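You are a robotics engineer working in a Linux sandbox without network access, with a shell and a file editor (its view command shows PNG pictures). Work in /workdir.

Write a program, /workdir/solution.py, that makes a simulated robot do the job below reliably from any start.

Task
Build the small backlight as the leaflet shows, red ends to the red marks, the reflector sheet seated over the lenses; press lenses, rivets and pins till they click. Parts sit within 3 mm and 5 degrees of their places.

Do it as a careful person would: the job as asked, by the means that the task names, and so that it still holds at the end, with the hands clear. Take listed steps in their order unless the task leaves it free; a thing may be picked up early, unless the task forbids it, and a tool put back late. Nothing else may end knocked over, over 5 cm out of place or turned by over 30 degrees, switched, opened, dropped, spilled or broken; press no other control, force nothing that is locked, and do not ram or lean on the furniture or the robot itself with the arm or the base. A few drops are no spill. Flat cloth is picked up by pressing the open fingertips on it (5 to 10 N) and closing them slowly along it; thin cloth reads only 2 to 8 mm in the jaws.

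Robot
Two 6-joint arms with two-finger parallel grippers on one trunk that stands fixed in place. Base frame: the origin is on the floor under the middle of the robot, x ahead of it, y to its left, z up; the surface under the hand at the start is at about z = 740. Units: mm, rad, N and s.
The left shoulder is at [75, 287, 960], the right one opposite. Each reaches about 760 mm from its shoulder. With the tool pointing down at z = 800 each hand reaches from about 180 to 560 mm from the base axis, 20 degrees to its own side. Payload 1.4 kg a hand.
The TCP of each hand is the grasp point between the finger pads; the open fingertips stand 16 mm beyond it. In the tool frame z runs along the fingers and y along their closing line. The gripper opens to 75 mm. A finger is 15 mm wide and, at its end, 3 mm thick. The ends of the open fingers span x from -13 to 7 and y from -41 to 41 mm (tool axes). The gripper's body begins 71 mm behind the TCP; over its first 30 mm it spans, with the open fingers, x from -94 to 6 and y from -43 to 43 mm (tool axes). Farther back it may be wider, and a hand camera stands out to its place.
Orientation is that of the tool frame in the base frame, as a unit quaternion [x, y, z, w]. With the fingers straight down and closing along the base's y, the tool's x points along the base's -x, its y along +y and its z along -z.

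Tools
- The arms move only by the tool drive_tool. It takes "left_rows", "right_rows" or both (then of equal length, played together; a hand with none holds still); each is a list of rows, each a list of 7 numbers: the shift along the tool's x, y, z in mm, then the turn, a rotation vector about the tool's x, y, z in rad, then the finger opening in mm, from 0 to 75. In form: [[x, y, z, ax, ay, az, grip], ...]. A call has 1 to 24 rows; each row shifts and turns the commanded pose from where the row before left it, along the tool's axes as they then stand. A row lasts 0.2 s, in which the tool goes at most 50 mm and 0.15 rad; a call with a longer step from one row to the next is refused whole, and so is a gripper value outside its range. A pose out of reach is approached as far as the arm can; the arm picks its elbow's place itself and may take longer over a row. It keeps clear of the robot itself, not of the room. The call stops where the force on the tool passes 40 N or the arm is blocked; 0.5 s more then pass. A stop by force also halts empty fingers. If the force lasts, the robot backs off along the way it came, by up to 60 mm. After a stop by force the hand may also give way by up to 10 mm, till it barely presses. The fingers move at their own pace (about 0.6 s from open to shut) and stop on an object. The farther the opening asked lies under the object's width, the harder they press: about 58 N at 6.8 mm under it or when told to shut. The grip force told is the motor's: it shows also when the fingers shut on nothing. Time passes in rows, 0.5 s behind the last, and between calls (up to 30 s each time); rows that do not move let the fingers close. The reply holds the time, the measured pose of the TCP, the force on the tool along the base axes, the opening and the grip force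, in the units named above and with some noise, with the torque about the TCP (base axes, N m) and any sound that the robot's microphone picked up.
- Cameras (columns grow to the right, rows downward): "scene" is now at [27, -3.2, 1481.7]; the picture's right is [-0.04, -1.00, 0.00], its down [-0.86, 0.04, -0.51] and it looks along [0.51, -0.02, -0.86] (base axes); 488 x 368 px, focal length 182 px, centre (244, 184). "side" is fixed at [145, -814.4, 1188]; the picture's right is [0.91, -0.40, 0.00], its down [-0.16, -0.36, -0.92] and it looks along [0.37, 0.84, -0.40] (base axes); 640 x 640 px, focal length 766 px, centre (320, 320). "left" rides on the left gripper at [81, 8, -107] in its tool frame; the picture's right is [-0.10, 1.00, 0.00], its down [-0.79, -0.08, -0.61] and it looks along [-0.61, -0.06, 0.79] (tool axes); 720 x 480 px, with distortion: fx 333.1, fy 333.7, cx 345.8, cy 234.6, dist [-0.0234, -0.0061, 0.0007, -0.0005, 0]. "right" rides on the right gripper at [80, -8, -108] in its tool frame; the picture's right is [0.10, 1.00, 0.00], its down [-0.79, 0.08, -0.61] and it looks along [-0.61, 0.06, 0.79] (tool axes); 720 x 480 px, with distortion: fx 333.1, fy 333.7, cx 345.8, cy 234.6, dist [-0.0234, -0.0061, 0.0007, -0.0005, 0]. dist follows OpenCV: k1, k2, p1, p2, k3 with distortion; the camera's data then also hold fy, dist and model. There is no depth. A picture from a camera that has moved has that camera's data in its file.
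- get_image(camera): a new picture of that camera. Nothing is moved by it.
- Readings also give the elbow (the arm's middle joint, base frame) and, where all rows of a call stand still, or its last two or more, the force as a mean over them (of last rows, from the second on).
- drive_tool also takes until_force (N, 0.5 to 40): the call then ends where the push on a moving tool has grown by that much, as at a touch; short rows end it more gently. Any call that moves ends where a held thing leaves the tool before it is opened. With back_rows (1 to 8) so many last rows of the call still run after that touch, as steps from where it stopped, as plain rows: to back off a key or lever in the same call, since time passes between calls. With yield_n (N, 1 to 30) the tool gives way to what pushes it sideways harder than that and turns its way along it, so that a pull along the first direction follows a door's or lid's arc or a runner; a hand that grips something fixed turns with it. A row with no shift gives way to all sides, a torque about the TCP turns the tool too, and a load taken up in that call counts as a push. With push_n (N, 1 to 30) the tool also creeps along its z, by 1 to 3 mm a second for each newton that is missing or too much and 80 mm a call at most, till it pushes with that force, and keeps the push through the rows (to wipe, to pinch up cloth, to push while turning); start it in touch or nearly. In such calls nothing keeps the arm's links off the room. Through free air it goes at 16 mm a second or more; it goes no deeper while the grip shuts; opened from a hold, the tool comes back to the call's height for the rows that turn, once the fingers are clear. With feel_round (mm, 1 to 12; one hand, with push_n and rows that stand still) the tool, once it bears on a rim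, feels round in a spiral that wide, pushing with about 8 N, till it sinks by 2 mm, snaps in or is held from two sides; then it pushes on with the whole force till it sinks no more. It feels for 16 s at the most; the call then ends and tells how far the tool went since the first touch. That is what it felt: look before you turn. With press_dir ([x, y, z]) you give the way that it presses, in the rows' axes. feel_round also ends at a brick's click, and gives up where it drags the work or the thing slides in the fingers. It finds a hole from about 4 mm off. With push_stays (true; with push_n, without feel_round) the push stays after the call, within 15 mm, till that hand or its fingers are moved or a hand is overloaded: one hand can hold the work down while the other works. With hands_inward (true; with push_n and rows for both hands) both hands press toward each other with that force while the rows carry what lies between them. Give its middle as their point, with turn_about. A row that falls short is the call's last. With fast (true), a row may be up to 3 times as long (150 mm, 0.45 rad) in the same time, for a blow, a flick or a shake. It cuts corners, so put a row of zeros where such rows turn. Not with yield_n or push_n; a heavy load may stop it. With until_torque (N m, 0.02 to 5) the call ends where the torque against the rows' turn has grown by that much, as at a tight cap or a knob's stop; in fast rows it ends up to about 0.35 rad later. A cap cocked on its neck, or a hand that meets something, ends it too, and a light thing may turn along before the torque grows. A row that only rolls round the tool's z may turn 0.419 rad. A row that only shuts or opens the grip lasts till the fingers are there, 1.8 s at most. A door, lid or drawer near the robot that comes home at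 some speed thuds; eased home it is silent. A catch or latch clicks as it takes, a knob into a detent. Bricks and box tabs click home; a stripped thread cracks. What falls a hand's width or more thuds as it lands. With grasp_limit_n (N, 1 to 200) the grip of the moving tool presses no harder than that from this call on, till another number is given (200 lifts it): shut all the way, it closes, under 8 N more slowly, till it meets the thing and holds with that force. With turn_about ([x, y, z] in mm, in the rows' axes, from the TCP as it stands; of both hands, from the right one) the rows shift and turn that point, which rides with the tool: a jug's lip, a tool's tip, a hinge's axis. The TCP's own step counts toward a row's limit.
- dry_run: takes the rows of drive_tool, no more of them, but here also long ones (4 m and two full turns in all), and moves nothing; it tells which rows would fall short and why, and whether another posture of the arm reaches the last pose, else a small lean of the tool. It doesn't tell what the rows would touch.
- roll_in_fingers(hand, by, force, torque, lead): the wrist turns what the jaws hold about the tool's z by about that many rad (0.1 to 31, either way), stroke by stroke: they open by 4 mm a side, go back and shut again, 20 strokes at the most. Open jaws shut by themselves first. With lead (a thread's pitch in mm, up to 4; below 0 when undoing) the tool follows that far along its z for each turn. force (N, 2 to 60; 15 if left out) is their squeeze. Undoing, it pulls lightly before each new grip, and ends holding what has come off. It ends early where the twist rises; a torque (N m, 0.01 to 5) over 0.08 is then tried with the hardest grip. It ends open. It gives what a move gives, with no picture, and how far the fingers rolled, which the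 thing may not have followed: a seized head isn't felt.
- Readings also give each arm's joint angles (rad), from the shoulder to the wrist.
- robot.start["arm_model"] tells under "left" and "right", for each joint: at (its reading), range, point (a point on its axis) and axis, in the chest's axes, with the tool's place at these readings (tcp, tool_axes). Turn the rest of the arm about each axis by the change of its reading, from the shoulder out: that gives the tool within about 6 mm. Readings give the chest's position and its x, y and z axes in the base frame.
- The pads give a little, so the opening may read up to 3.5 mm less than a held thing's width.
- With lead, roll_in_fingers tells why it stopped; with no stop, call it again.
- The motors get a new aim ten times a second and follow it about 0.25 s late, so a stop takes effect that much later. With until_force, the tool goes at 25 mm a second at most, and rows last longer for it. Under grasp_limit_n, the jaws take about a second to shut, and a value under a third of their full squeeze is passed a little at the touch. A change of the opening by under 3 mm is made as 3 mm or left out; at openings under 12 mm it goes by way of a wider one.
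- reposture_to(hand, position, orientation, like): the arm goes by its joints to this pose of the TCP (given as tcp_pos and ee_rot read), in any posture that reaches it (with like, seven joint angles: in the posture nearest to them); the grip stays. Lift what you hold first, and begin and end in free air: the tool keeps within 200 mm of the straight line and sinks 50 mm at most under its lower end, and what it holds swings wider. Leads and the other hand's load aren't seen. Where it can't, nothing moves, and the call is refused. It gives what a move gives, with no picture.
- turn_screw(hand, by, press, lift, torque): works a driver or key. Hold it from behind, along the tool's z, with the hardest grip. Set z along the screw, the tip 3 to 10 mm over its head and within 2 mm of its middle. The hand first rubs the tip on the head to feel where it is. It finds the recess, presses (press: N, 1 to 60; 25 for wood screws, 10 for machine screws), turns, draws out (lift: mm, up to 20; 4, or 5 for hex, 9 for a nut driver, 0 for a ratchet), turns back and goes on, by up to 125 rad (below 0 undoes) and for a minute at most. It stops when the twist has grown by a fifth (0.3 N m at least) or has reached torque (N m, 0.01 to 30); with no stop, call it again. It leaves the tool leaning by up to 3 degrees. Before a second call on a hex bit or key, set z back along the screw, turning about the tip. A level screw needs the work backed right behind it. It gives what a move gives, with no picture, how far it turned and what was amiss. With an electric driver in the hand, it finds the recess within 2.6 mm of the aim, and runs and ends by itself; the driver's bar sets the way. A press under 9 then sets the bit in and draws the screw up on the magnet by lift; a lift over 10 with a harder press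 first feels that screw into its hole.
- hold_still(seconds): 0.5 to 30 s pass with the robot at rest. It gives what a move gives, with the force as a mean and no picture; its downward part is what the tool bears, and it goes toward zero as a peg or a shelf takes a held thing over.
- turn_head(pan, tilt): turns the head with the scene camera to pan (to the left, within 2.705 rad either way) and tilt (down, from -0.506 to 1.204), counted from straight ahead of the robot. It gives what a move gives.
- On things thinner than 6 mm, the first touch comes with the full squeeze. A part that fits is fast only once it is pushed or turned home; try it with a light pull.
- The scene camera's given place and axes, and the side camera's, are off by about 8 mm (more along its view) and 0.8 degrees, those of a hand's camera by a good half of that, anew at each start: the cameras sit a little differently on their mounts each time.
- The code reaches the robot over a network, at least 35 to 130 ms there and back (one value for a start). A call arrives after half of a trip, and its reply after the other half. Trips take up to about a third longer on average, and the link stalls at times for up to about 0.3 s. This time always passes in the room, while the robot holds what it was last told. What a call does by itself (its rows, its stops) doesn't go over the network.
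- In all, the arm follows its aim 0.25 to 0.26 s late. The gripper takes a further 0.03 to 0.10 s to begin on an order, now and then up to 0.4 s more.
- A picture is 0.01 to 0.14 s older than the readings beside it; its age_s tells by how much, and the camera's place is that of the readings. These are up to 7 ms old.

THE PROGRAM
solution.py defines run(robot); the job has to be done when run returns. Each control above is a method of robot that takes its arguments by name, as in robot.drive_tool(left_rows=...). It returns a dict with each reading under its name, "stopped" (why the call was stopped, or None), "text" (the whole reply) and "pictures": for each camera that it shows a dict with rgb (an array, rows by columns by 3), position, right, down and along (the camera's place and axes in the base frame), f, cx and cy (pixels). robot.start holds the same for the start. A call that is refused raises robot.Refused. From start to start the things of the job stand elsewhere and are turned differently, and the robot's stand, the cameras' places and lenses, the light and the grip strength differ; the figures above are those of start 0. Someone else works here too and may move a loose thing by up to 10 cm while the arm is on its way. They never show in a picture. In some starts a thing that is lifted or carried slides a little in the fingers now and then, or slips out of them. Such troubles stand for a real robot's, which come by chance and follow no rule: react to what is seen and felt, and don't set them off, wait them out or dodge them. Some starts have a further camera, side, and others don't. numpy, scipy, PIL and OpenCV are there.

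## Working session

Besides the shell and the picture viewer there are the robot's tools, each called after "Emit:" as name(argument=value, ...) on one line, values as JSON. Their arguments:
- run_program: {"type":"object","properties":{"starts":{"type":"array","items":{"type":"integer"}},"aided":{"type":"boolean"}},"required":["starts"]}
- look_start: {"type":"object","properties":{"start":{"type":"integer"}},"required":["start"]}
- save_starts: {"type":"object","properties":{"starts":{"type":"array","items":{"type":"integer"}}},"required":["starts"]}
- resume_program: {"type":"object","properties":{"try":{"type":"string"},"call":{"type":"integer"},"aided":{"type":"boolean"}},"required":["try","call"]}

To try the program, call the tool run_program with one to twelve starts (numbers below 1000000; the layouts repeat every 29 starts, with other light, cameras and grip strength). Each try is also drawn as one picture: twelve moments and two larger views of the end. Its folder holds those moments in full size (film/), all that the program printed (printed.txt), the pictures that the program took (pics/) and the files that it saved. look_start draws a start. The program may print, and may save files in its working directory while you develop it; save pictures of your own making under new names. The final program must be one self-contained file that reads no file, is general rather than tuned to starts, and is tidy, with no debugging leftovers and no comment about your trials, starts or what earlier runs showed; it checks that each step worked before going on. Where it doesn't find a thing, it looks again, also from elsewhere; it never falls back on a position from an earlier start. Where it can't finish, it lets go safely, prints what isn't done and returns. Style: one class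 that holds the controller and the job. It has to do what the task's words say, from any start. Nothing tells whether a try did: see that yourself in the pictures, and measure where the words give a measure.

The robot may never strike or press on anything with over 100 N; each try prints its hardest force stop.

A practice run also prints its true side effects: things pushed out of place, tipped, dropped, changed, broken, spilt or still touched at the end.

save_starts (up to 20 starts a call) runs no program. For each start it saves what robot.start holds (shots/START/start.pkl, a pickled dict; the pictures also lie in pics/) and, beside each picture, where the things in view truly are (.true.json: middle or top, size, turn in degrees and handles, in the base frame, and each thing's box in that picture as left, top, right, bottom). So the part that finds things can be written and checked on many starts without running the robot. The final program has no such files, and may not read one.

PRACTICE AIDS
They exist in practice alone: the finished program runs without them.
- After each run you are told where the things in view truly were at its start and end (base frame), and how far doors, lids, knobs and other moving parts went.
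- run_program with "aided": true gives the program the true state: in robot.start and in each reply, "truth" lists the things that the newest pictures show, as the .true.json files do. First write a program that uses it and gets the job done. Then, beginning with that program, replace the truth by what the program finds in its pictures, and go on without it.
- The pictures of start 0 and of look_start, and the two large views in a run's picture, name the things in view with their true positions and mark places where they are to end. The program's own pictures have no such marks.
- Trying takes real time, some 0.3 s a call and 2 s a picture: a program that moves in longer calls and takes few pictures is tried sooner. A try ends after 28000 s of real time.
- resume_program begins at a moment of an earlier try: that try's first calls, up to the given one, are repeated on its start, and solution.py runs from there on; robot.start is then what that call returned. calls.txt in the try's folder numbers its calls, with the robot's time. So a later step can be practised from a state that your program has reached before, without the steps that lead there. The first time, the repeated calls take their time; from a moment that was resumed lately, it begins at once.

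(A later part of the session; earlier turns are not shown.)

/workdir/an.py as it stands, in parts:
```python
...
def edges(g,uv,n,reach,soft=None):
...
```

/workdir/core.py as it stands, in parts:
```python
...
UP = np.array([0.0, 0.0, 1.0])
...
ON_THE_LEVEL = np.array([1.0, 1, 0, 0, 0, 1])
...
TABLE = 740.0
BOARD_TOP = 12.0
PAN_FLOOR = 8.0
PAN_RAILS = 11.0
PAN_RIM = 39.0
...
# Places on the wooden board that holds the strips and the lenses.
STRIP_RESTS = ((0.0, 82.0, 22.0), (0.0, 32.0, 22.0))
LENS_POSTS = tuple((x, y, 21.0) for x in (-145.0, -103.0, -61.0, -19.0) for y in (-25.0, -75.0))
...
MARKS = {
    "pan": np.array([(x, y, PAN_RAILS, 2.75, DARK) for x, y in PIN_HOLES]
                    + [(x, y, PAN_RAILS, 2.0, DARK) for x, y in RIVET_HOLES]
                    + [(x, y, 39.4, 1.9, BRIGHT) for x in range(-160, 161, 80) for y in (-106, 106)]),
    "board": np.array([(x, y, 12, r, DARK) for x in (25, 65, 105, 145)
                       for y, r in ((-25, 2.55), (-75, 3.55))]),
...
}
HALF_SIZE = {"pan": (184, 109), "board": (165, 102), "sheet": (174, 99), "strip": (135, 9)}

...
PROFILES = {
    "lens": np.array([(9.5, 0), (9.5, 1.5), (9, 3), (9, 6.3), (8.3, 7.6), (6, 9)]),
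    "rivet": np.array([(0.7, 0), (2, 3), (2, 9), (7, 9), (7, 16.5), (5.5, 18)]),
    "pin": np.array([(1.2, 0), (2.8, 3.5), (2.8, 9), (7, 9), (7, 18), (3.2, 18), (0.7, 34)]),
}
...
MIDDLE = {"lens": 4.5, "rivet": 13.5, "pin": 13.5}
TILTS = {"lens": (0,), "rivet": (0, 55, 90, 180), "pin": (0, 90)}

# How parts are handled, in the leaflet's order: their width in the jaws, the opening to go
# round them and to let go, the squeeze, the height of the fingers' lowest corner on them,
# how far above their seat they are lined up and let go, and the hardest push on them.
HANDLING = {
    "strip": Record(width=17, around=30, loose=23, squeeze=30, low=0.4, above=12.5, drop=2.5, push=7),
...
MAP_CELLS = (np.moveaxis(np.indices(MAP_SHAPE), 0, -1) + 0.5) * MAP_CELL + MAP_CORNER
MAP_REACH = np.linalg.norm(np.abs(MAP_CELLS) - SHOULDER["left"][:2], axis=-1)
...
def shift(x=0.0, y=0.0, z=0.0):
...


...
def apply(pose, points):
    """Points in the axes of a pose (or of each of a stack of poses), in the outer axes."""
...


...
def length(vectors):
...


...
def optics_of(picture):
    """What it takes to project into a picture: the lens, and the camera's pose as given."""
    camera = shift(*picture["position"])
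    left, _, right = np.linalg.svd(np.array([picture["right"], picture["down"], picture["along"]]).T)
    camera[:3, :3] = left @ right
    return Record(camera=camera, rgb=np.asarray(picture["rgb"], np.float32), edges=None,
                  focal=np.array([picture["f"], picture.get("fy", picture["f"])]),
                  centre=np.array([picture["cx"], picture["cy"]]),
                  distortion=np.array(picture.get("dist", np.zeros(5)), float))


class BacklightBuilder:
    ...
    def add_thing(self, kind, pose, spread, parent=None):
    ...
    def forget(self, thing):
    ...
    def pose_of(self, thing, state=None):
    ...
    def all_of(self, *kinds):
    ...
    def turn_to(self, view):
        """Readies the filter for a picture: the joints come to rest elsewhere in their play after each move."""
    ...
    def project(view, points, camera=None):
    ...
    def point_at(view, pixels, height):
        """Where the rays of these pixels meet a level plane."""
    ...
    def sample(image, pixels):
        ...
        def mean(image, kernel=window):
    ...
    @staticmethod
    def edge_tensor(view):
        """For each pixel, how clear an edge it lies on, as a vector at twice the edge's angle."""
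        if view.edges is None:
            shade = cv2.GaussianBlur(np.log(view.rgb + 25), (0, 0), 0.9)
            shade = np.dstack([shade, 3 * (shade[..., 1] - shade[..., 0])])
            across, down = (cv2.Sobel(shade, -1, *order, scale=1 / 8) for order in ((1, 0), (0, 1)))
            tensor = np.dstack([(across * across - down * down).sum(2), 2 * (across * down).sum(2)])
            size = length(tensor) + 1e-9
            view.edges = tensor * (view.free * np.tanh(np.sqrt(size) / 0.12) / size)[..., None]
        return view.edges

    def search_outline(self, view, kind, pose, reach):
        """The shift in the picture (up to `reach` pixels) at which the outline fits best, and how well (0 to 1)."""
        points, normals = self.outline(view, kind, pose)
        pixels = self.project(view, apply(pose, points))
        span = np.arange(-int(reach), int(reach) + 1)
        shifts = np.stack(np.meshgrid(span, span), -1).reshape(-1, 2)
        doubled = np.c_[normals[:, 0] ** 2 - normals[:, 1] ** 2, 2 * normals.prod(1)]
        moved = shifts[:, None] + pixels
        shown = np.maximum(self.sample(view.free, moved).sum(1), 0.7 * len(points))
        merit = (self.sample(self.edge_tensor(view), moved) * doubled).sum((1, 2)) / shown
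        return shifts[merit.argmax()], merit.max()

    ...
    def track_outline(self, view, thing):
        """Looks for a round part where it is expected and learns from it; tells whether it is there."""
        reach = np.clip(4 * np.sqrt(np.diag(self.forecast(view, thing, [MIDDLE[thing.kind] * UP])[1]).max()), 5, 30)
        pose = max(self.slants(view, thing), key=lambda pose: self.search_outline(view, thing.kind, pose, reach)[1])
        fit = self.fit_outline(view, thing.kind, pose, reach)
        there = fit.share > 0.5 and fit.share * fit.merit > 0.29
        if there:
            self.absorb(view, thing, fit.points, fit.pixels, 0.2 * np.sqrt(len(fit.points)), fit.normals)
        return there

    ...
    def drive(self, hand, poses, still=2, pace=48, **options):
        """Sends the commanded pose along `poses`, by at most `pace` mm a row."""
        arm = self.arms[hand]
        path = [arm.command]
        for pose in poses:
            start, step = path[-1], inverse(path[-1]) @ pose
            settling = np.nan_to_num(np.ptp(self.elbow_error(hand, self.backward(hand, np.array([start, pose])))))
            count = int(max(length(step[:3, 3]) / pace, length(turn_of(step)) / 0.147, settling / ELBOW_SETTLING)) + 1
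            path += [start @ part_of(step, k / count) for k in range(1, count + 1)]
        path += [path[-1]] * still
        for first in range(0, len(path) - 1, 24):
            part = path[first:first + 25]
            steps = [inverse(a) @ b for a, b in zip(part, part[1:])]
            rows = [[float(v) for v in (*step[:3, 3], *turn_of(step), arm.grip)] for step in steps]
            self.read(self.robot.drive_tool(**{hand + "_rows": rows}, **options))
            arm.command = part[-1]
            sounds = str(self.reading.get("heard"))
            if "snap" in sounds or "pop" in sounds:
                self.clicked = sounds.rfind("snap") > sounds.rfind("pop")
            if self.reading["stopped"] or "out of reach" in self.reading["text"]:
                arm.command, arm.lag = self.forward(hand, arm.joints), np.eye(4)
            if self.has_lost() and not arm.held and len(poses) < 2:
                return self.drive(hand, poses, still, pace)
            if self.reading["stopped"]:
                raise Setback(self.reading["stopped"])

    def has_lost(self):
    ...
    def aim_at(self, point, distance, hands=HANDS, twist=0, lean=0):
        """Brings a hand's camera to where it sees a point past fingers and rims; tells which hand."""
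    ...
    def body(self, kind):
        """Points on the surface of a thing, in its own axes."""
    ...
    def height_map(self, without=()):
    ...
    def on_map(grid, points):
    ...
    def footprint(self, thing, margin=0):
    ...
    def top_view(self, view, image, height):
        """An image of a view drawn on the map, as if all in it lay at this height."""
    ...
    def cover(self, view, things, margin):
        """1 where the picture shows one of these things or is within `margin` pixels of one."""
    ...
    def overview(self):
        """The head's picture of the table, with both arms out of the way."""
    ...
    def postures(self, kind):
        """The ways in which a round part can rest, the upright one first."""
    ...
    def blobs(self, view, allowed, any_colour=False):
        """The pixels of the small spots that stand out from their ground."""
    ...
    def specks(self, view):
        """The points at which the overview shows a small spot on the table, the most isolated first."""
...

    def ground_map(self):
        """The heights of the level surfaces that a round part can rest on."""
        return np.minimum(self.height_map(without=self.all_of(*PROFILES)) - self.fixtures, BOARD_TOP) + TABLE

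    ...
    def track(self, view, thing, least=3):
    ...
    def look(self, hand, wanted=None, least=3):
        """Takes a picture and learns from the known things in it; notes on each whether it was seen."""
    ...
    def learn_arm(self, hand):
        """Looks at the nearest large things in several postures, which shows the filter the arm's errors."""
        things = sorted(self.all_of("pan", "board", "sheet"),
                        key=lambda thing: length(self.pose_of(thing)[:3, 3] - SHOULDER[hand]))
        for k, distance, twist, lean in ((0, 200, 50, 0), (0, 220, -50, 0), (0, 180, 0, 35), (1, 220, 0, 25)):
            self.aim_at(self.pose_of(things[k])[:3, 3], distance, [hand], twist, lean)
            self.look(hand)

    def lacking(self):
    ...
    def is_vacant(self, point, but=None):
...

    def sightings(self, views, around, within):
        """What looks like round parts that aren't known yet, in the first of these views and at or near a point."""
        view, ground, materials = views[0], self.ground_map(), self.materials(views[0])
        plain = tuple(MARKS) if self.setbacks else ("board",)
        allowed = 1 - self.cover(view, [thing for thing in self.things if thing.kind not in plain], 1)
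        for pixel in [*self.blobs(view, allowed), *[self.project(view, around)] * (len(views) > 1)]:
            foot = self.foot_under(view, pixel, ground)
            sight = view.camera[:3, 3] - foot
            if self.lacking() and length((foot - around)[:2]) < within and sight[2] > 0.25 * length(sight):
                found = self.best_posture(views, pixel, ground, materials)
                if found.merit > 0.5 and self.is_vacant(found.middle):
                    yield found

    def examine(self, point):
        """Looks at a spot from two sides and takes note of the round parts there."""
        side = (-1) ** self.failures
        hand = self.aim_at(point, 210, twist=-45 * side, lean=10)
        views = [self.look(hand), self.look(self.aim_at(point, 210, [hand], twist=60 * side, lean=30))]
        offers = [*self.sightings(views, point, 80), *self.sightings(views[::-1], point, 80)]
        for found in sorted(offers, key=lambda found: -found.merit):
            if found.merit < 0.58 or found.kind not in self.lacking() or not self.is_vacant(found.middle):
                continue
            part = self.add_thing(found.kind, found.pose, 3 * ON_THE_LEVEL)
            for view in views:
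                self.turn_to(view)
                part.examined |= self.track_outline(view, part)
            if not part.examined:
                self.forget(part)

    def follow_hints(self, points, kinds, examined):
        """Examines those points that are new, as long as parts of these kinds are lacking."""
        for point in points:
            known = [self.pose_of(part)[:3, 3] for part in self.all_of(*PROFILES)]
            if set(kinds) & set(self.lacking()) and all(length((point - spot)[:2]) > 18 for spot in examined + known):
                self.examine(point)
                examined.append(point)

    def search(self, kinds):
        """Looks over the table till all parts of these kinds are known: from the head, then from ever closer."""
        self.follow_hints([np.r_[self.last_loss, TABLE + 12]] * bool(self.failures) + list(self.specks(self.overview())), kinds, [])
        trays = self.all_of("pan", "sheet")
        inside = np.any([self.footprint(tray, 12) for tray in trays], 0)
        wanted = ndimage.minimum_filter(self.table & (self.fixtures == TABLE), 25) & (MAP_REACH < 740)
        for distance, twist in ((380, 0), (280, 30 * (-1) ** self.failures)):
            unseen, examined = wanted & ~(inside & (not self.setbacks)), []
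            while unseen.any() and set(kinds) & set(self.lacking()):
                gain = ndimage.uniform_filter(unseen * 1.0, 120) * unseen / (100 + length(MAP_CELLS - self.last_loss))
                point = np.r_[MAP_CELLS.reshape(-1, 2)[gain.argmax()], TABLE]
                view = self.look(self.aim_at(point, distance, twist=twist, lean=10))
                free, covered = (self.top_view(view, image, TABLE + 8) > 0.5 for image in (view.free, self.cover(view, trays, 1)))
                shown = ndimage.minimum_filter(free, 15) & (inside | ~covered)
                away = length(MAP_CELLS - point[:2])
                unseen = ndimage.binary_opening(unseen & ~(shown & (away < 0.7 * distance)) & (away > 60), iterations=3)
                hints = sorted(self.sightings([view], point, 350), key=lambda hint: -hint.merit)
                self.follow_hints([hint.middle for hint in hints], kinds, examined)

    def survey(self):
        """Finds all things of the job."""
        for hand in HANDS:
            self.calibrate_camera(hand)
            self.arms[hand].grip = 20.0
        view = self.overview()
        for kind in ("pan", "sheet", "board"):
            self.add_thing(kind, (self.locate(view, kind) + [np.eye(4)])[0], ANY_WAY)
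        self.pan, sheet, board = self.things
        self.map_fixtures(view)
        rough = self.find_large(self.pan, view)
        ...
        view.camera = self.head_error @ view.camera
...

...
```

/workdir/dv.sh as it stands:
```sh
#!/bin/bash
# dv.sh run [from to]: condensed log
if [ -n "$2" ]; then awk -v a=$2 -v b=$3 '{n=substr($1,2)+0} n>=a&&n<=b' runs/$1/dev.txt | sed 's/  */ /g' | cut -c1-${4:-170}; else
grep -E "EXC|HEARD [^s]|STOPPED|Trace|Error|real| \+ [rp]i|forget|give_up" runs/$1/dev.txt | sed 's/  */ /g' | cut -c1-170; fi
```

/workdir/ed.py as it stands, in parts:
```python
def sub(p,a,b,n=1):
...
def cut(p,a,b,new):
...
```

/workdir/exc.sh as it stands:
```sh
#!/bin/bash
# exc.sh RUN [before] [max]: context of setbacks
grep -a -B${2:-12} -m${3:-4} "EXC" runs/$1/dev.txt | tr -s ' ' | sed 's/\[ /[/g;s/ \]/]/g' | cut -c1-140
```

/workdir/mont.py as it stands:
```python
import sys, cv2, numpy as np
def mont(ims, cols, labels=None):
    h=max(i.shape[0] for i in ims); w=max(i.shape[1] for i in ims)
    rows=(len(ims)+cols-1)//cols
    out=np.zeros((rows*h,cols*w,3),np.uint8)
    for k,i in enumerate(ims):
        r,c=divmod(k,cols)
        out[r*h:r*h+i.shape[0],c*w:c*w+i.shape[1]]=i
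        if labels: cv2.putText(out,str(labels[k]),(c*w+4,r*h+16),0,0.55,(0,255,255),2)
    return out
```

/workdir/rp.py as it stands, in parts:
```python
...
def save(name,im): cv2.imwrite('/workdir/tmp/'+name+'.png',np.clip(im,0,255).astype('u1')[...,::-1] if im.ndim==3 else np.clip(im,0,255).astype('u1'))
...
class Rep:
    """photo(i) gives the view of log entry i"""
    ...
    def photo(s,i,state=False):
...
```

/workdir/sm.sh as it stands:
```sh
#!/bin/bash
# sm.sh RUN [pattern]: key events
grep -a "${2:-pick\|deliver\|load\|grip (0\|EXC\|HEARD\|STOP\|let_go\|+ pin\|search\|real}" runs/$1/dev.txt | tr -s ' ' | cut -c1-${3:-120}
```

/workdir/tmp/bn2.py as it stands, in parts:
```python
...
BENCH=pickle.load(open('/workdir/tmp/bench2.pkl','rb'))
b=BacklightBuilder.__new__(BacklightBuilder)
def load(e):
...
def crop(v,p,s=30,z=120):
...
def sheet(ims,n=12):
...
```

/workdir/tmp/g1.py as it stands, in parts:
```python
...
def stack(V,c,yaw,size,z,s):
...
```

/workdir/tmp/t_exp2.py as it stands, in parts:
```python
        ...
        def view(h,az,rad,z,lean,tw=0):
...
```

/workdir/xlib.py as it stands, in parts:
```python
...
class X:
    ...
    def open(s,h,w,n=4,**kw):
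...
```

```bash
cd /workdir && cp -r src src_034 && cat ed.py && cat > tmp/e1.py <<'EOF'
from ed import *
sub('00', '''edges=None,''', '''edges={},''')
sub('00', '''BOARD_TOP = 12.0
''', '''BOARD_TOP = 12.0
BOARD_BARS = 22.0
''')
sub('00', '''STRIP_RESTS = ((0.0, 82.0, 22.0), (0.0, 32.0, 22.0))''', '''STRIP_RESTS = ((0.0, 82.0, BOARD_BARS), (0.0, 32.0, BOARD_BARS))''')
sub('00', '''TILTS = {"lens": (0,), "rivet": (0, 55, 90, 180), "pin": (0, 90)}
''', '''TILTS = {"lens": (0,), "rivet": (0, 55, 90, 180), "pin": (0, 90)}

# The contrast of a clear edge of theirs, and how well their outline has to fit at least.
CLEAR_EDGE = {"lens": 0.035, "rivet": 0.12, "pin": 0.12}
LEAST_FIT = {"lens": 0.36, "rivet": 0.29, "pin": 0.29}
''')
sub('35', '''    def edge_tensor(view):''', '''    def edge_tensor(view, contrast):''')
sub('35', '''        if view.edges is None:''', '''        if contrast not in view.edges:''')
sub('35', '''            view.edges = tensor * (view.free * np.tanh(np.sqrt(size) / 0.12) / size)[..., None]
        return view.edges
''', '''            view.edges[contrast] = tensor * (view.free * np.tanh(np.sqrt(size) / contrast) / size)[..., None]
        return view.edges[contrast]
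''')
sub('35', '''self.edge_tensor(view), moved''', '''self.edge_tensor(view, CLEAR_EDGE[kind]), moved''')
sub('35', '''fit.merit > 0.29''', '''fit.merit > LEAST_FIT[thing.kind]''')
sub('40', '''            if self.has_lost() and not arm.held and len(poses) < 2:
                return self.drive(hand, poses, still, pace)
            if self.reading["stopped"]:
''', '''            if self.has_lost() and not arm.held and len(poses) < 2:
                return self.drive(hand, poses, still, pace)
            if self.has_lost() or (self.reading["stopped"] and poses):
''')
EOF
PYTHONPATH=. python3 tmp/e1.py; ./exc.sh 034_start173 6 3; ./sm.sh 034_start173 'DROP' 200; cat runs/034_start173/printed.txt | cut -c1-330 | head -20; cat rp.py | head -40
```

```text
def sub(p,a,b,n=1):
    p=__import__('glob').glob('/workdir/src/'+p+'*')[0]; s=open(p).read(); assert a in s,(p,a); open(p,'w').write(s.replace(a,b) if n==0 else s.replace(a,b,n))
def cut(p,a,b,new):
    p=__import__('glob').glob('/workdir/src/'+p+'*')[0]; s=open(p).read(); i=s.index(a); j=s.index(b,i) if b else len(s); open(p,'w').write(s[:i]+new+s[j:])
[57 715s] mv [751.5 -7.1 756.2] miss [0.5 1.6 1.6] F [2.45 0.95 1.03] w 33.3
[58 716s] mv [751.5 -7.1 756.2] miss [0.5 0.4 1.4] F [-0.17 -0.01 1.18] w 33.3
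[59 718s] mv [748. -5.1 752.2] miss [-0.3 -0.8 1.9] F [6.78 2.96 -1.38] w 22.2
[60 718s] grip (0, 50) 12.2 [747.2 -6.1 754.1]
[61 720s] mv [747.2 -6.1 794.1] miss [-3.3 -2.2 -7.1] F [1.61 0.86 -0.61] w 12.2
[62 720s] look right 
[62 720s] EXC RuntimeError('the pin has turned in the fingers')
--
[71 740s] mv [656.1 67. 754.6] miss [-0. -0.3 -1.5] F [-2.89 0.83 0.42] w 25.9
[72 741s] mv [656.1 67. 754.6] miss [1.5 -0. -0.5] F [1.15 -0.18 -0.18] w 25.9
[73 742s] mv [656.1 67. 754.6] miss [-0. 0. -1.2] F [-0.31 0.13 -0.49] w 25.9
[74 744s] mv [656.1 67. 754.6] miss [0.3 0.1 -1.4] F [0.55 -0.32 -0.67] w 25.9
[75 745s] mv [656.1 67. 754.6] miss [1. -0. -0.2] F [-0.83 0.11 -0.2] w 25.9
[75 746s] STOPPED stopped in row 1 (left hand): the force on the tool passed its limit at 40 N (the readings are from after the stop); the c
[76 746s] EXC RuntimeError('stopped in row 1 (left hand): the force on the tool passed its limit at 40 N (the readings are from after the st
[17 632s] DROP pin [285.6 114.15 752. ]
[36 674s] DROP pin [326.36 178.81 752. ]
[94 783s] DROP rivet [323.3 -3.99 752. ]
[111 820s] DROP rivet [531.46 295.33 752. ]
[125 842s] DROP rivet [417.2 159.6 752. ]
[139 864s] DROP rivet [534.99 160.47 752. ]
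pin [286. 114. 752.] []
pin [326. 179. 752.] []
rivet [323.  -4. 752.] [([321.0, 146.0, 749.0], 170.0, 0), ([389.0, -59.0, 759.0], 86.0, 90), ([356.0, -294.0, 749.0], -57.0, 0), ([324.0, 77.0, 749.0], 144.0, 0)]
rivet [531. 295. 752.] [([321.0, 146.0, 749.0], 170.0, 0), ([389.0, -59.0, 759.0], 86.0, 90), ([517.0, 227.0, 759.0], 91.0, 90), ([324.0, 77.0, 749.0], 144.0, 0)]
rivet [417. 160. 752.] [([344.0, 180.0, 747.0], 176.0, 90), ([389.0, -59.0, 759.0], 86.0, 90), ([517.0, 227.0, 759.0], 91.0, 90), ([324.0, 77.0, 749.0], 144.0, 0)]
rivet [535. 160. 752.] [([344.0, 180.0, 747.0], 176.0, 90), ([389.0, -59.0, 759.0], 86.0, 90), ([517.0, 227.0, 759.0], 91.0, 90), ([474.0, 134.0, 761.0], 176.0, 0)]
"""offline replay helpers"""
import zlib, pickle, numpy as np, cv2, importlib, subprocess, sys, glob
subprocess.run('cat /workdir/src/*.py > /workdir/core.py',shell=True)
from core import *
from mont import mont
exec(open('/workdir/devlib.py').read())
np.set_printoptions(precision=2,suppress=True,linewidth=200)
def save(name,im): cv2.imwrite('/workdir/tmp/'+name+'.png',np.clip(im,0,255).astype('u1')[...,::-1] if im.ndim==3 else np.clip(im,0,255).astype('u1'))
def dec(o):
    o=dict(o); o['pictures']={c:{**p,'rgb':cv2.imdecode(p['rgb'],1) if p['rgb'].ndim<3 else p['rgb']} for c,p in o.get('pictures',{}).items()}; return o
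class Rep:
    """photo(i) gives the view of log entry i"""
    def __init__(s,run):
        s.L=load_log(glob.glob(f'/workdir/runs/{run}')[0].split('/')[-1]); s.start=s.L[0][2]
        if len(s.start.get('pictures',{}))<3: s.start=pickle.load(open('/workdir/shots/0/start.pkl','rb'))
        s.b=BacklightBuilder(s)
        s.pics=[i for i,e in enumerate(s.L) if e[0]=='get_image' and e[1]['camera'] in HANDS]
    def get_image(s,camera): return dec(s.L[s.i][2])
    def rd(s,i):
        while 'left_tcp_pos' not in s.L[i][2]: i-=1
        return s.L[i][2]
    def photo(s,i,state=False):
        s.i=i
        if state: s.b.__dict__.update(pickle.loads(zlib.decompress(s.L[i][3]) if s.L[i][3][0]==120 else s.L[i][3])); s.b.covariance=s.b.covariance.astype(float); upgrade(s.b)
        s.b.read(s.rd(i)); v=s.b.photo(s.L[i][1]['camera']); v.i=i; return v
def truth_of(R):
    T={}
    for e in R.L:
        for t in e[2].get('truth') or []:
            k=(*t['centre'],t['yaw'])
            if k not in T.setdefault(t['name'].split()[-1],[]): T[t['name'].split()[-1]].append(k)
    return T
def tru(R,i,k):
    return [(t["centre"],t["yaw"],t["tilt"],t["foot_top_z"]) for t in R.L[i][2].get("truth",[]) if k in t["name"]]
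def seed(R,spread=15):
    b=R.b; T=truth_of(R); o=Record()
    x,y,z,a=T['pan'][0]; o.pan=b.add_thing('pan',shift(x,y,TABLE)@turn(z=a*DEG),spread*ON_THE_LEVEL)
    x,y,z,a=T['sheet'][0]; o.sheet=b.add_thing('sheet',shift(x,y,TABLE)@turn(z=a*DEG),spread*ON_THE_LEVEL)
    x,y,z,a=max(T['strip'],key=lambda t:t[1]); o.board=b.add_thing('board',shift(x,y,TABLE)@turn(z=a*DEG)@shift(y=-82),spread*ON_THE_LEVEL)
    o.strips=[b.add_thing('strip',shift(*p),ON_THE_LEVEL,o.board) for p in STRIP_RESTS]
```

```bash
cd /workdir/tmp && cat > a31.py <<'EOF'
from rp import *
R=Rep('034_start173')
for i in (75,76,77,78,79): 
    e=R.L[i]; print(i,e[0],str(e[1])[:200]); print(e[2].get('stopped'), e[2]['left_wrist_force'],e[2]['left_width'],e[2]['left_grip_force'],e[2]['left_joint angles'],e[2]['left_tcp_pos'])
EOF
PYTHONPATH=$PYTHONPATH:.:.. python3 a31.py; cd ..; ./dv.sh 034_start173 62 71
```

```text
75 drive_tool {'left_rows': [[-0.5680696124489941, 0.05662286539018169, -0.3912994444692117, -0.0020412184161702185, 0.0013229912746897236, -0.001051975372910901, 26.0], [-1.1368683772161603e-13, 0.0, 0.0, 1.301077
None [1.5, -0.4, 0.5] 25.9 0.1 [0.326, 1.272, 0.0, 0.759, 0.445, 1.29, -0.414] [651.1, 69.7, 769.4]
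76 drive_tool {'left_rows': [[-1.1368683772161603e-13, 0.0, 5.684341886080802e-14, -1.3925903313297045e-21, -4.769568018277136e-21, -2.899125899775515e-21, 0.0]], 'grasp_limit_n': 50}
stopped in row 1 (left hand): the force on the tool passed its limit at 40 N (the readings are from after the stop); the commanded pose is now the measured one [4.7, -1.1, 0.8] 12.2 54.3 [0.326, 1.264, 0.0, 0.766, 0.435, 1.285, -0.412] [652.6, 68.0, 774.0]
77 drive_tool {'left_rows': [[-7.724486931828437, 0.6238272135959733, -8.75551826803445, -4.462049775940352e-06, 1.247091701936634e-05, -6.564193309767842e-07, 0.0], [-7.724378151406427, 0.6238612108961661, -8.7556
None [-0.1, 0.5, -1.4] 12.2 54.5 [0.326, 1.22, 0.0, 0.723, 0.529, 1.285, -0.412] [651.6, 68.2, 805.6]
78 drive_tool {'right_rows': [[0.0, 0.0, 0.0, -1.1867206313492203e-25, 2.1001683683521354e-25, -1.393473082325238e-22, 0.0], [0.0, 0.0, 0.0, -1.1867206313492203e-25, 2.1001683683521354e-25, -1.393473082325238e-22, 
None [1.8, 0.5, -1.6] 12.2 53.8 [0.326, 1.22, 0.0, 0.723, 0.529, 1.285, -0.412] [651.6, 68.2, 805.7]
79 drive_tool {'left_rows': [[-2.6168610711993097, -0.45175543160939924, -4.160434783276685, 0.0020885741070837804, 0.0047141509826656314, -0.0011899570625557522, 0.0], [21.59178848539159, 32.47727271635347, -21.00
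None [0.4, 1.1, 0.6] 12.2 53.8 [-1.129, 0.054, 0.0, 1.712, 1.375, 1.573, 0.003] [163.6, 519.0, 994.6]
[62 720s] look right 
[62 720s] EXC RuntimeError('the pin has turned in the fingers')
[62 720s] withdraw
[63 723s] mv [744.2 -8.8 822. ] miss [ 0.4 0.3 -1.2] F [ 2.01 1.1 -0.98] w 12.2
[64 724s] pick left pin#29[653.2 69.4 740. ]y4t0 cost2.9 lean40 -> (125.0, 0.0, 3.5)
[68 736s] look left ('pin', True) pin#28:57/0.56/d6.5 rivet#23:37/0.38/d0.7 pin#29:73/0.22/d0.4
[69 738s] mv [655.8 66.9 757.2] miss [1.3 0.7 2.8] F [ 0.12 -0.02 0.89] w 25.9
[70 738s] look left ('pin', True) pin#29:70/0.43/d1.3
[71 740s] mv [656.1 67. 754.6] miss [-0. -0.3 -1.5] F [-2.89 0.83 0.42] w 25.9
```

```bash
cd /workdir && cat > tmp/e2.py <<'EOF'
from ed import *
cut('50', '''    def ground_map(self):''', None, '''    def lens_spots(self, view, around, within):
        """The pixels near a point at which a lens may lie on a large thing; it hardly stands out there."""
        trays = np.any([self.footprint(thing) for thing in self.all_of(*TRAYS)], 0)
        for cell in MAP_CELLS[::12, ::12][(trays & (length(MAP_CELLS - around[:2]) < within))[::12, ::12]]:
            pose = shift(*cell, TABLE + PAN_RAILS)
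            aside, merit = self.search_outline(view, "lens", pose, 14 * self.scale_at(view, pose))
            if merit > 0.55:
                yield self.project(view, apply(pose, MIDDLE["lens"] * UP)) + aside

    @staticmethod
    def scale_at(view, pose):
        """Pixels to the millimetre."""
        return view.focal[0] / length((pose - view.camera)[:3, 3])

    def levels_under(self, view, pixel, ground):
        """The heights of the level surfaces on which a round part may rest that shows at this pixel."""
        levels = TABLE + np.array([0, PAN_RAILS, BOARD_TOP, BOARD_BARS])
        points = self.point_at(view, np.tile(pixel, (len(levels), 1)), levels + 9)
        heights = self.on_map(ground, points[:, None] + 0.7 * self.body("lens"))
        return levels[np.mean(np.abs(heights - levels[:, None]) < 0.5, 1) > 0.15]

    def best_posture(self, views, pixel, level, kinds, materials):
        """Which of these parts in which posture looks most like what shows near a pixel of the first view."""
        offers, view = [], views[0]
        pale = materials["white"] + materials["grey"] - materials["black"]
        for kind in kinds:
            sunk = [shift(z=-9)] * int(kind != "lens" and level > TABLE)
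            for number, posture in enumerate(self.postures(kind) + sunk):
                height = apply(posture, MIDDLE[kind] * UP)[2]
                pose = shift(*self.point_at(view, pixel, level + height)[0] - height * UP) @ posture
                aside, merit = self.search_outline(view, kind, pose, 8 * self.scale_at(view, pose))
                pose = shift(*self.point_at(view, pixel + aside, level + height)[0] - height * UP) @ posture
                merits = [self.search_outline(other, kind, pose, 3 * self.scale_at(other, pose))[1] for other in views[1:]]
                core = self.project(view, apply(pose, MIDDLE[kind] * UP + CORE * (1 + (kind == "lens") * (1 - UP))))
                right_colour = self.sample(materials["black"] if kind == "rivet" else pale, core).mean() > 0.8
                offers.append(Record(kind=kind, pose=pose, middle=apply(pose, MIDDLE[kind] * UP),
                                     merit=np.mean([merit] + merits) * right_colour + HEAD_START[kind] * (number == 0)))
        return max(offers, key=lambda offer: offer.merit)
''')
sub('00','''LEAST_FIT = {"lens": 0.36, "rivet": 0.29, "pin": 0.29}
''','''LEAST_FIT = {"lens": 0.36, "rivet": 0.29, "pin": 0.29}
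HEAD_START = {"lens": -0.04, "rivet": 0.06, "pin": 0.06}
CORE = 3.0 * np.vstack([np.eye(3), -np.eye(3)])
''')
sub('00','''HALF_SIZE = {''','''TRAYS = ("pan", "sheet", "board")
HALF_SIZE = {''')
cut('55','''    def sightings(self''','''    def examine(''','''    def sightings(self, views, around, within):
        """What looks like round parts that aren't known yet, in the first of these views and at or near a point.

        Only a part that was dropped lies in the pan or on the sheet, and it takes two views to tell it there.
        """
        view, materials = views[0], self.materials(views[0])
        ground = self.height_map(without=self.all_of(*PROFILES)) - self.fixtures + TABLE
        thorough = self.setbacks and len(views) > 1
        allowed = 1 - self.cover(view, [t for t in self.things if t.kind not in (MARKS if thorough else ["board"])], 1)
        spots = [(pixel, PROFILES) for pixel in [*self.blobs(view, allowed), *[self.project(view, around)] * (len(views) > 1)]]
        if thorough and "lens" in self.lacking():
            spots += [(pixel, ["lens"]) for pixel in self.lens_spots(view, around, within)]
        for pixel, kinds in spots:
            point, kinds = self.point_at(view, pixel, TABLE + 12)[0], [kind for kind in self.lacking() if kind in kinds]
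            sight = view.camera[:3, 3] - point
            if kinds and length((point - around)[:2]) < within and sight[2] > 0.22 * length(sight):
                for level in self.levels_under(view, pixel, ground):
                    found = self.best_posture(views, pixel, level, kinds, materials)
                    if found.merit > 0.5 and self.is_vacant(found.middle):
                        yield found

''')
EOF
PYTHONPATH=. python3 tmp/e2.py; cd tmp; cat > a32.py <<'EOF'
from bn2 import *
import time
part=int(sys.argv[1]); out=[]
for n,e in enumerate(BENCH):
    if n%2!=part: continue
    vs=load(e); t0=time.time()
    for v in vs: v.edges={}
    W=110 if b.setbacks else 80
    offers=[*b.sightings(vs,e.p,W),*b.sightings(vs[::-1],e.p,W)]; got=[]
    lack=b.lacking()
    for f in sorted(offers,key=lambda f:-f.merit):
        if f.merit<.58 or f.kind not in b.lacking() or not b.is_vacant(f.middle): continue
        p=b.add_thing(f.kind,f.pose,3*ON_THE_LEVEL)
        for v in vs: b.turn_to(v); p.examined|=b.track_outline(v,p)
        tp=[(c,k,t) for c,(k,t) in e.truth.items() if length((c-f.middle)[:2])<9]
        got.append(Record(n=n,kind=f.kind,m=f.merit,ok=p.examined,tp=tp,mid=f.middle,tilt=np.degrees(np.arccos(f.pose[2,2])),ims=[crop(v,f.middle) for v in vs]))
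        if not p.examined: b.forget(p)
    miss=[Record(n=n,c=c,k=e.truth[c],d=length((c-e.p)[:2]),ims=[crop(v,np.array(c)) for v in vs]) for c in e.truth if e.truth[c][0] in lack and b.is_vacant(np.array(c)) and length((c-e.p)[:2])<W-10]
    out.append((n,got,miss,time.time()-t0))
pickle.dump(out,open(f'o{part}.pkl','wb'))
EOF
cat > a33.py <<'EOF'
from bn2 import *
O=sorted(pickle.load(open('o0.pkl','rb'))+pickle.load(open('o1.pkl','rb')),key=lambda o:o[0])
G=[g for o in O for g in o[1]]; M=[m for o in O for m in o[2]]
print('time',np.mean([o[3] for o in O]),max(o[3] for o in O))
for k in PROFILES:
    print(k,'TP',sum(1 for g in G if g.kind==k and g.tp and g.ok),np.sort([g.m for g in G if g.kind==k and g.tp and g.ok])[:6])
bad=[g for g in G if (g.kind!='pin' and (not g.tp or g.tp[0][1]!=g.kind or abs(g.tp[0][2]-g.tilt)>20 or (g.kind=='lens' and abs(g.tp[0][0][2]-g.mid[2])>3))) or not g.ok or (g.kind=='pin' and (g.m<.7 or (g.tp and g.tp[0][1]!='pin')))]
for g in bad: print('bad',g.n,g.kind,round(g.m,2),g.ok,g.mid.round(),round(g.tilt),g.tp)
for m in M: print('miss',m.n,m.c,m.k,round(m.d))
sheet([i for g in bad+M for i in g.ims][:96])
EOF
export PYTHONPATH=$PYTHONPATH:.:..; (python3 a32.py 0 & sleep 3; python3 a32.py 1; wait); python3 a33.py
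```

```text
time 2.402183575100369 9.28056287765503
lens TP 34 [0.58 0.65 0.66 0.68 0.69 0.69]
rivet TP 7 [0.7  0.83 0.85 0.89 0.91 0.92]
pin TP 0 []
bad 95 lens 0.78 True [506.  -0. 756.] 0 [((500.0, 2.0, 756.0), 'lens', 156)]
bad 97 lens 0.78 True [505.   3. 756.] 0 [((500.0, 2.0, 756.0), 'lens', 156)]
bad 97 lens 0.65 True [532.   1. 756.] 0 [((530.0, 3.0, 755.0), 'lens', 180)]
bad 98 lens 0.71 True [533.   1. 756.] 0 [((530.0, 3.0, 755.0), 'lens', 180)]
bad 98 lens 0.58 True [554. -12. 756.] 0 [((551.0, -11.0, 755.0), 'lens', 161)]
bad 100 lens 0.66 True [532.   2. 756.] 0 [((530.0, 3.0, 755.0), 'lens', 180)]
bad 103 lens 0.73 True [532.   2. 756.] 0 [((530.0, 3.0, 755.0), 'lens', 180)]
bad 111 lens 0.73 True [533.   1. 756.] 0 [((530.0, 3.0, 755.0), 'lens', 180)]
bad 112 lens 0.73 True [534.   4. 756.] 0 [((530.0, 3.0, 755.0), 'lens', 180)]
bad 116 rivet 0.7 True [362. 159. 759.] 55 [((362.0, 162.0, 757.0), 'rivet', 76)]
bad 118 rivet 0.92 True [259.  75. 754.] 0 [((262.0, 73.0, 749.0), 'rivet', 180)]
bad 119 rivet 0.91 True [263.  76. 754.] 0 [((264.0, 73.0, 749.0), 'rivet', 180)]
bad 120 rivet 0.92 True [263.  75. 754.] 0 [((263.0, 72.0, 749.0), 'rivet', 180)]
bad 121 rivet 0.89 True [260.  73. 754.] 0 [((264.0, 72.0, 749.0), 'rivet', 180)]
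miss 64 (489.0, -71.0, 744.0) ('lens', 0) 94
miss 95 (530.0, 3.0, 755.0) ('lens', 180) 93
miss 96 (500.0, 2.0, 756.0) ('lens', 156) 99
miss 97 (551.0, -11.0, 755.0) ('lens', 161) 46
miss 98 (530.0, 3.0, 755.0) ('lens', 180) 26
miss 100 (551.0, -11.0, 755.0) ('lens', 161) 19
miss 103 (551.0, -11.0, 755.0) ('lens', 161) 53
miss 111 (551.0, -11.0, 755.0) ('lens', 161) 5
miss 112 (551.0, -11.0, 755.0) ('lens', 161) 24
miss 131 (517.0, 227.0, 759.0) ('rivet', 90) 70
miss 133 (517.0, 227.0, 759.0) ('rivet', 90) 69
miss 133 (474.0, 134.0, 761.0) ('rivet', 0) 66
```

View /workdir/tmp/m.png

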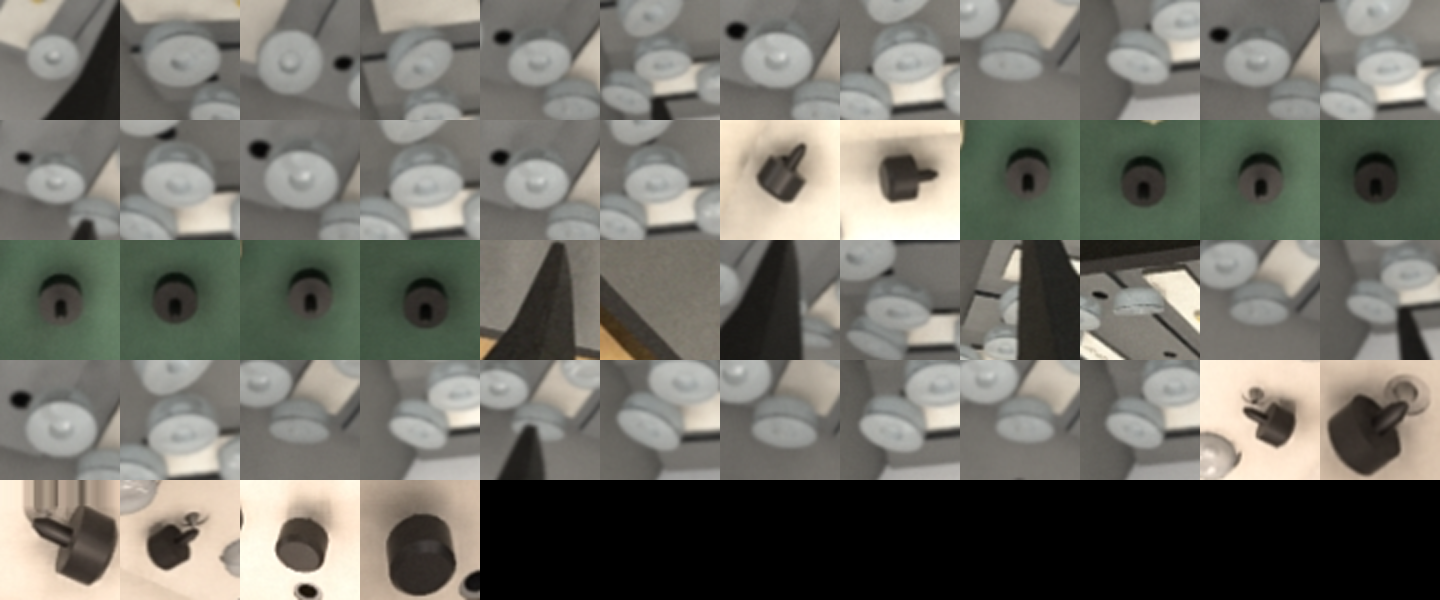

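```bash
cd /workdir && cat > tmp/e3.py <<'EOF'
from ed import *
sub('55','''        offers = [*self.sightings(views, point, 80), *self.sightings(views[::-1], point, 80)]
''','''        within = 115 if self.setbacks else 80
        offers = [*self.sightings(views, point, within), *self.sightings(views[::-1], point, within)]
''')
cut('55','''    def follow_hints(''','''    def survey(''','''    def follow_hints(self, points, kinds, examined):
        """Examines those points that are new, as long as parts of these kinds are lacking."""
        for point in points:
            if set(kinds) & set(self.lacking()) and all(length((point - spot)[:2]) > 18 for spot in examined):
                self.examine(point)
                examined += [point] + [self.pose_of(part)[:3, 3] for part in self.all_of(*PROFILES) if not part.parent]

    def search(self, kinds):
        """Looks over the table till all parts of these kinds are known: from the head, then from ever closer."""
        def known():
            return [self.pose_of(part)[:3, 3] for part in self.all_of(*PROFILES) if not part.parent]

        hints = list(self.specks(self.overview()))
        if self.setbacks:
            hints += [apply(self.pose_of(tray), (x, 0, 6)) for tray in self.all_of(*TRAYS) for x in (-95, 0, 95)]
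            hints = sorted(hints + [np.r_[self.last_loss, TABLE + 12]], key=lambda hint: length(hint[:2] - self.last_loss))
        self.follow_hints(hints, kinds, known())
        trays = self.all_of("pan", "sheet")
        inside = np.any([self.footprint(tray, 12) for tray in trays], 0)
        wanted = ndimage.minimum_filter(self.table & (self.fixtures == TABLE), 25) & (MAP_REACH < 740) & ~inside
        for distance, twist in ((380, 0), (280, 30 * (-1) ** self.failures)):
            unseen, examined = wanted, known()
            while unseen.any() and set(kinds) & set(self.lacking()):
                gain = ndimage.uniform_filter(unseen * 1.0, 120) * unseen / (100 + length(MAP_CELLS - self.last_loss))
                point = np.r_[MAP_CELLS.reshape(-1, 2)[gain.argmax()], TABLE]
                view = self.look(self.aim_at(point, distance, twist=twist, lean=10))
                free, covered = (self.top_view(view, image, TABLE + 8) > 0.5 for image in (view.free, self.cover(view, trays, 1)))
                shown = ndimage.minimum_filter(free, 15) & ~covered
                away = length(MAP_CELLS - point[:2])
                unseen = ndimage.binary_opening(unseen & ~(shown & (away < 0.7 * distance)) & (away > 60), iterations=3)
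                hints = sorted(self.sightings([view], point, 350), key=lambda hint: -hint.merit)
                self.follow_hints([hint.middle for hint in hints], kinds, examined)

''')
# simpler: known parts are looked up inside follow_hints
sub('55','''            if set(kinds) & set(self.lacking()) and all(length((point - spot)[:2]) > 18 for spot in examined):
                self.examine(point)
                examined += [point] + [self.pose_of(part)[:3, 3] for part in self.all_of(*PROFILES) if not part.parent]
''','''            known = [self.pose_of(part)[:3, 3] for part in self.all_of(*PROFILES) if not part.parent]
            if set(kinds) & set(self.lacking()) and all(length((point - spot)[:2]) > 18 for spot in examined + known):
                self.examine(point)
                examined.append(point)
''')
sub('55','''        def known():
            return [self.pose_of(part)[:3, 3] for part in self.all_of(*PROFILES) if not part.parent]

''','')
sub('55','kinds, known())','kinds, [])')
sub('55','wanted, known()','wanted, []')
sub('55','self.all_of("pan", "board", "sheet")','self.all_of(*TRAYS)')
sub('55','for kind in ("pan", "sheet", "board"):','for kind in TRAYS:')
EOF
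PYTHONPATH=. python3 tmp/e3.py; cd tmp; sed -i 's/    W=110 if b.setbacks else 80/    W=115; b.setbacks=1/' a32.py; export PYTHONPATH=$PYTHONPATH:.:..; (python3 a32.py 0 & sleep 3; python3 a32.py 1; wait); python3 a33.py | grep -v "'lens', 1[5-8]"
```

```text
time 2.946753563704314 19.67082142829895
lens TP 35 [0.58 0.65 0.66 0.68 0.69 0.69]
rivet TP 11 [0.7  0.75 0.83 0.85 0.87 0.88]
pin TP 0 []
bad 116 rivet 0.7 True [362. 159. 759.] 55 [((362.0, 162.0, 757.0), 'rivet', 76)]
bad 118 rivet 0.92 True [259.  75. 754.] 0 [((262.0, 73.0, 749.0), 'rivet', 180)]
bad 119 rivet 0.91 True [263.  76. 754.] 0 [((264.0, 73.0, 749.0), 'rivet', 180)]
bad 120 rivet 0.92 True [263.  75. 754.] 0 [((263.0, 72.0, 749.0), 'rivet', 180)]
bad 121 rivet 0.89 True [260.  73. 754.] 0 [((264.0, 72.0, 749.0), 'rivet', 180)]
bad 128 pin 0.64 True [342.  52. 747.] 90 []
miss 64 (489.0, -71.0, 744.0) ('lens', 0) 94
```

```bash
cd /workdir && sed -n '159,190p' src/30_vision.py; sed -n '20,60p' src/20_filter.py; ./sm.sh 033_start191 'DROP\|EXC\|find_large\|check_seat\|pick\|deliver\|look.*(.strip' 150 | head -30
```

```text
    def match_marks(self, view, pose, marks, expected, covariance):
        """The marks that are seen, as {number: pixel}, given where they are expected and how surely."""
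        spread = np.sqrt(np.diag(covariance).reshape(-1, 2).max(1))
        grain = length(apply(pose, marks[:, :3]) - view.camera[:3, 3]) / view.focal[0]
        size = np.array(view.free.shape[::-1])
        inside = np.all(np.abs(expected.reshape(-1, 2) - size / 2) < size / 2 + np.minimum(spread, 40)[:, None], 1)
        candidates = [self.find_discs(view, pose, mark, np.clip(4 * s * g, 2.5, 60)) if seen else []
                      for mark, s, g, seen in zip(marks, spread, grain, inside)]
        noise = np.repeat(0.5 + 0.03 * np.minimum(spread, 60), 2)
        return self.associate(expected, covariance + np.diag(noise ** 2), candidates)

    def track_marks(self, view, thing, least):
        """Looks for a large thing's marks and learns from them; tells whether enough were there."""
        marks = self.open_marks(thing)
        if len(marks) < least:
            return False
        seen = self.match_marks(view, self.pose_of(thing), marks, *self.forecast(view, thing, marks[:, :3]))
        if len(seen) < least or (thing.kind == "sheet" and thing.seat and not self.shows_sheet(view, thing)):
            return False
        marks = marks[list(seen)]
        self.absorb(view, thing, marks[:, :3], list(seen.values()), np.where(marks[:, 4] == DARK, 0.25, 0.5))
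        return True

    def open_marks(self, thing):
        marks = MARKS[thing.kind]
        if thing.kind == "strip" and thing.seat is not None:
            marks = marks[marks[:, 4] == YELLOW]
        for part in self.all_of(*PROFILES):
            if part.parent is thing:
                marks = marks[length(marks[:, :2] - part.rest[:2, 3]) > 8]
        return marks

    def add_thing(self, kind, pose, spread, parent=None):
        thing = Record(kind=kind, index=self.add_states(ANY_WAY).tolist(), seat=None,
                       examined=False, badly_held=False, seen=False)
        self.put(thing, pose, spread, parent)
        self.things.append(thing)
        return thing

    def forget(self, thing):
        self.things = [other for other in self.things if other is not thing]

    def put(self, thing, pose, spread, parent=None, hand=None):
        """Notes that a thing has about this pose, in the axes of what it rests on or of the hand that holds it.

        Its states are how far it is shifted and turned from there.
        """
        thing.parent, thing.hand, thing.rest = parent, hand, pose
        self.state[thing.index] = 0
        self.covariance[thing.index, :] = self.covariance[:, thing.index] = 0
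        self.loosen(thing, spread)

    def loosen(self, thing, spread):
        """Makes a thing's pose less sure; turns count by how far they take its ends."""
        lever = 150 if thing.kind in MARKS else 20
        self.covariance[thing.index, thing.index] += np.r_[spread[:3], np.minimum(spread[3:] / lever, 0.25)] ** 2

    def local_pose(self, thing, state=None):
        offsets = (self.state if state is None else state)[thing.index]
        pivot = FINGERTIPS if thing.hand else thing.rest[:3, 3]
        return shift(*pivot + offsets[:3]) @ turn(*offsets[3:]) @ shift(*-pivot) @ thing.rest

    def pose_of(self, thing, state=None):
        if thing is None:
            return np.eye(4)
        under = self.tool_pose(thing.hand) if thing.hand else self.pose_of(thing.parent, state)
        return under @ self.local_pose(thing, state)

    def chain(self, thing):
        """A thing and all that it rests on."""
        return [] if thing is None else [thing, *self.chain(thing.parent)]

    def all_of(self, *kinds):
[3 8s] find_large pan#9[471. 179. 740.]y12t0 rec
[5 15s] find_large sheet#10[483. 479. 740.]y170t0 rec
[15 34s] find_large board#11[ 459. -185. 740.]y0t0 rec
[66 172s] pick left strip#12[ 429. -107.7 762. ]y0t0 cost1.7 lean30 -> (0.0, -34.0, 8.0)
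[70 185s] look left ('strip', True) pin#29:69/0.22/d0.3 pin#29:72/0.27/d0.6 board#11:7/0.12/d1.8 strip#13:4/0.37/d0.3 lens#18:66/0.21/d0.1 lens#20:86/
[72 187s] look left ('strip', True) board#11:3/0.12/d1.0 strip#13:3/0.44/d0.1 lens#20:76/0.29/d0.1 rivet#23:74/0.27/d0.2 pin#27:79/0.42/d0.3 strip#12:
[76 193s] deliver left strip#12[ 427.8 -106.8 800.6]y0t0 cost0.2 lean30 -> (0.0, -34.0, 8.0)
[87 207s] check_seat strip#12[465.4 137.5 748. ]y12t0
[89 209s] look left ('strip', True) pan#9:9/0.11/d0.7 lens#20:52/0.22/d0.3 pin#27:65/0.29/d0.0 pin#29:67/0.26/d0.2 strip#12:6/0.04/d0.4
[89 209s] pick left strip#13[ 429.2 -157.9 762. ]y0t0 cost2.9 lean40 -> (0.0, 34.0, 8.0)
[91 213s] look left ('strip', True) board#11:7/0.08/d0.7 lens#20:68/0.15/d0.0 lens#21:84/0.22/d0.1 rivet#23:69/0.29/d0.0 pin#27:65/0.31/d0.2 pin#29:73
[93 216s] look left ('strip', True) lens#18:65/0.24/d1.5 lens#20:62/0.28/d0.0 lens#21:58/0.24/d0.2 rivet#23:71/0.32/d0.1 pin#27:72/0.36/d0.2 pin#28:66
[97 222s] deliver left strip#13[ 429.9 -157.6 799.5]y0t0 cost0.5 lean40 -> (0.0, 34.0, 8.0)
[102 232s] DROP strip [426. 180. 867.] [([465.0, 136.0, 751.0], 11.0, 0), ([433.0, 184.0, 756.0], -8.0, 11)]
[102 232s] EXC RuntimeError('fake: the held thing left the tool')
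[107 238s] find_large strip#13[426.9 179. 740. ]y0t0 rec
[109 246s] look left ('strip', True) pan#9:9/0.10/d1.2 sheet#10:4/0.12/d0.4 strip#12:4/0.25/d0.3 pin#27:69/0.25/d0.1 strip#13:5/0.20/d38.0
[109 246s] pick left strip#13[433.8 184.8 752.3]y172t0 cost15.3 lean35 -> [487. 639. 740.]
[111 249s] look left ('strip', True) pan#9:5/0.16/d0.9 strip#12:4/0.35/d0.2 pin#27:55/0.38/d0.1 strip#13:5/0.44/d0.7
[113 251s] look left ('strip', True) pan#9:3/0.17/d1.5 strip#13:5/0.23/d0.7
[118 256s] deliver left strip#13[432.8 185. 792.3]y171t5 cost13.7 lean35 -> [487. 639. 740.]
[126 270s] pick left strip#13[487. 639. 740.]y150t0 cost3.9 lean5 -> (0.0, 34.0, 8.0)
[129 277s] look left ('strip', True) sheet#10:8/0.21/d1.4 strip#13:5/0.12/d1.0
[131 279s] look left ('strip', True) sheet#10:3/0.16/d0.8 strip#13:4/0.15/d0.7
[135 285s] deliver left strip#13[484.6 638.6 777.6]y151t0 cost0.6 lean5 -> (0.0, 34.0, 8.0)
[147 304s] check_seat strip#13[451.9 204.2 748. ]y12t0
[149 307s] look left ('strip', True) pan#9:11/0.11/d1.0 sheet#10:8/0.14/d0.4 strip#12:3/0.11/d0.1 pin#27:68/0.28/d0.4 strip#13:6/0.20/d3.4
[149 307s] EXC RuntimeError('the strip is not in its seat')
[151 311s] pick left strip#13[451.9 204. 751.3]y12t1 cost1.3 lean10 -> (0.0, 34.0, 8.0)
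[153 319s] look left ('strip', True) pan#9:5/0.35/d1.1 sheet#10:8/0.14/d0.1 strip#12:4/0.18/d0.1 pin#28:68/0.35/d0.1 strip#13:6/0.12/d0.7
```

```bash
cd /workdir/tmp && cat > a34.py <<'EOF'
from rp import *
R=Rep('033_start191'); b=R.b; ims=[]
for i in [i for i in R.pics if 85<i<150]:
    v=R.photo(i,True)
    for s in b.all_of('strip'):
        if s.hand: continue
        ok=b.track(v,s,4); P=b.pose_of(s); red=b.materials(v)['red']
        xs=np.arange(-140,141,1.); ys=np.arange(-12,13,1.)
        pts=apply(P,np.stack(list(np.meshgrid(xs,ys))+[np.full((25,281),3.)],-1)); px=b.project(v,pts)
        ims.append(cv2.resize(b.sample(v.rgb,px).astype('u1'),None,fx=3,fy=2))
        r=b.sample(red,px)[6:19].mean(0); print(i,ok,r[:20].round(1).max(),xs[r>.3],r[-20:].max().round(1))
save('m',np.vstack(ims))
EOF
PYTHONPATH=$PYTHONPATH:.:.. python3 a34.py
```

```text
89 True 1.0 [-134. -133. -132. -131. -130. -122. -121. -120. -119. -118. -117. -116. -115. -114.] 0.0
89 False 0.0 [] 0.0
91 False 0.0 [] 0.0
91 True 0.0 [] 0.0
93 False 0.0 [] 0.0
93 True 0.0 [] 0.0
99 True 0.0 [] 0.0
109 True 0.0 [] 0.0
109 True 0.0 [] 0.0
111 True 0.0 [] 0.0
111 True 0.0 [] 0.0
113 False 0.0 [] 0.0
113 True 0.0 [] 0.0
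118 True 0.0 [] 0.0
121 False 0.0 [] 0.0
129 False 0.0 [] 0.0
129 True 0.0 [113. 114. 115. 116. 117. 118. 119. 120. 121. 122. 129. 130. 131. 132. 133. 134. 135.] 1.0
131 False 0.0 [] 0.0
131 True 0.0 [113. 114. 115. 116. 117. 118. 119. 120. 121. 122.] 1.0
138 True 0.0 [] 0.0
140 True 0.0 [] 0.0
149 False 1.0 [-140. -139. -138. -136. -135. -134. -133. -132. -131. -124. -123. -122. -121. -120. -119. -118. -117. -116. -115.] 0.0
149 True 0.0 [113. 114. 115. 116. 117. 118. 119. 120. 121. 122. 129. 130. 131. 132. 133. 134. 135. 136.] 1.0
```

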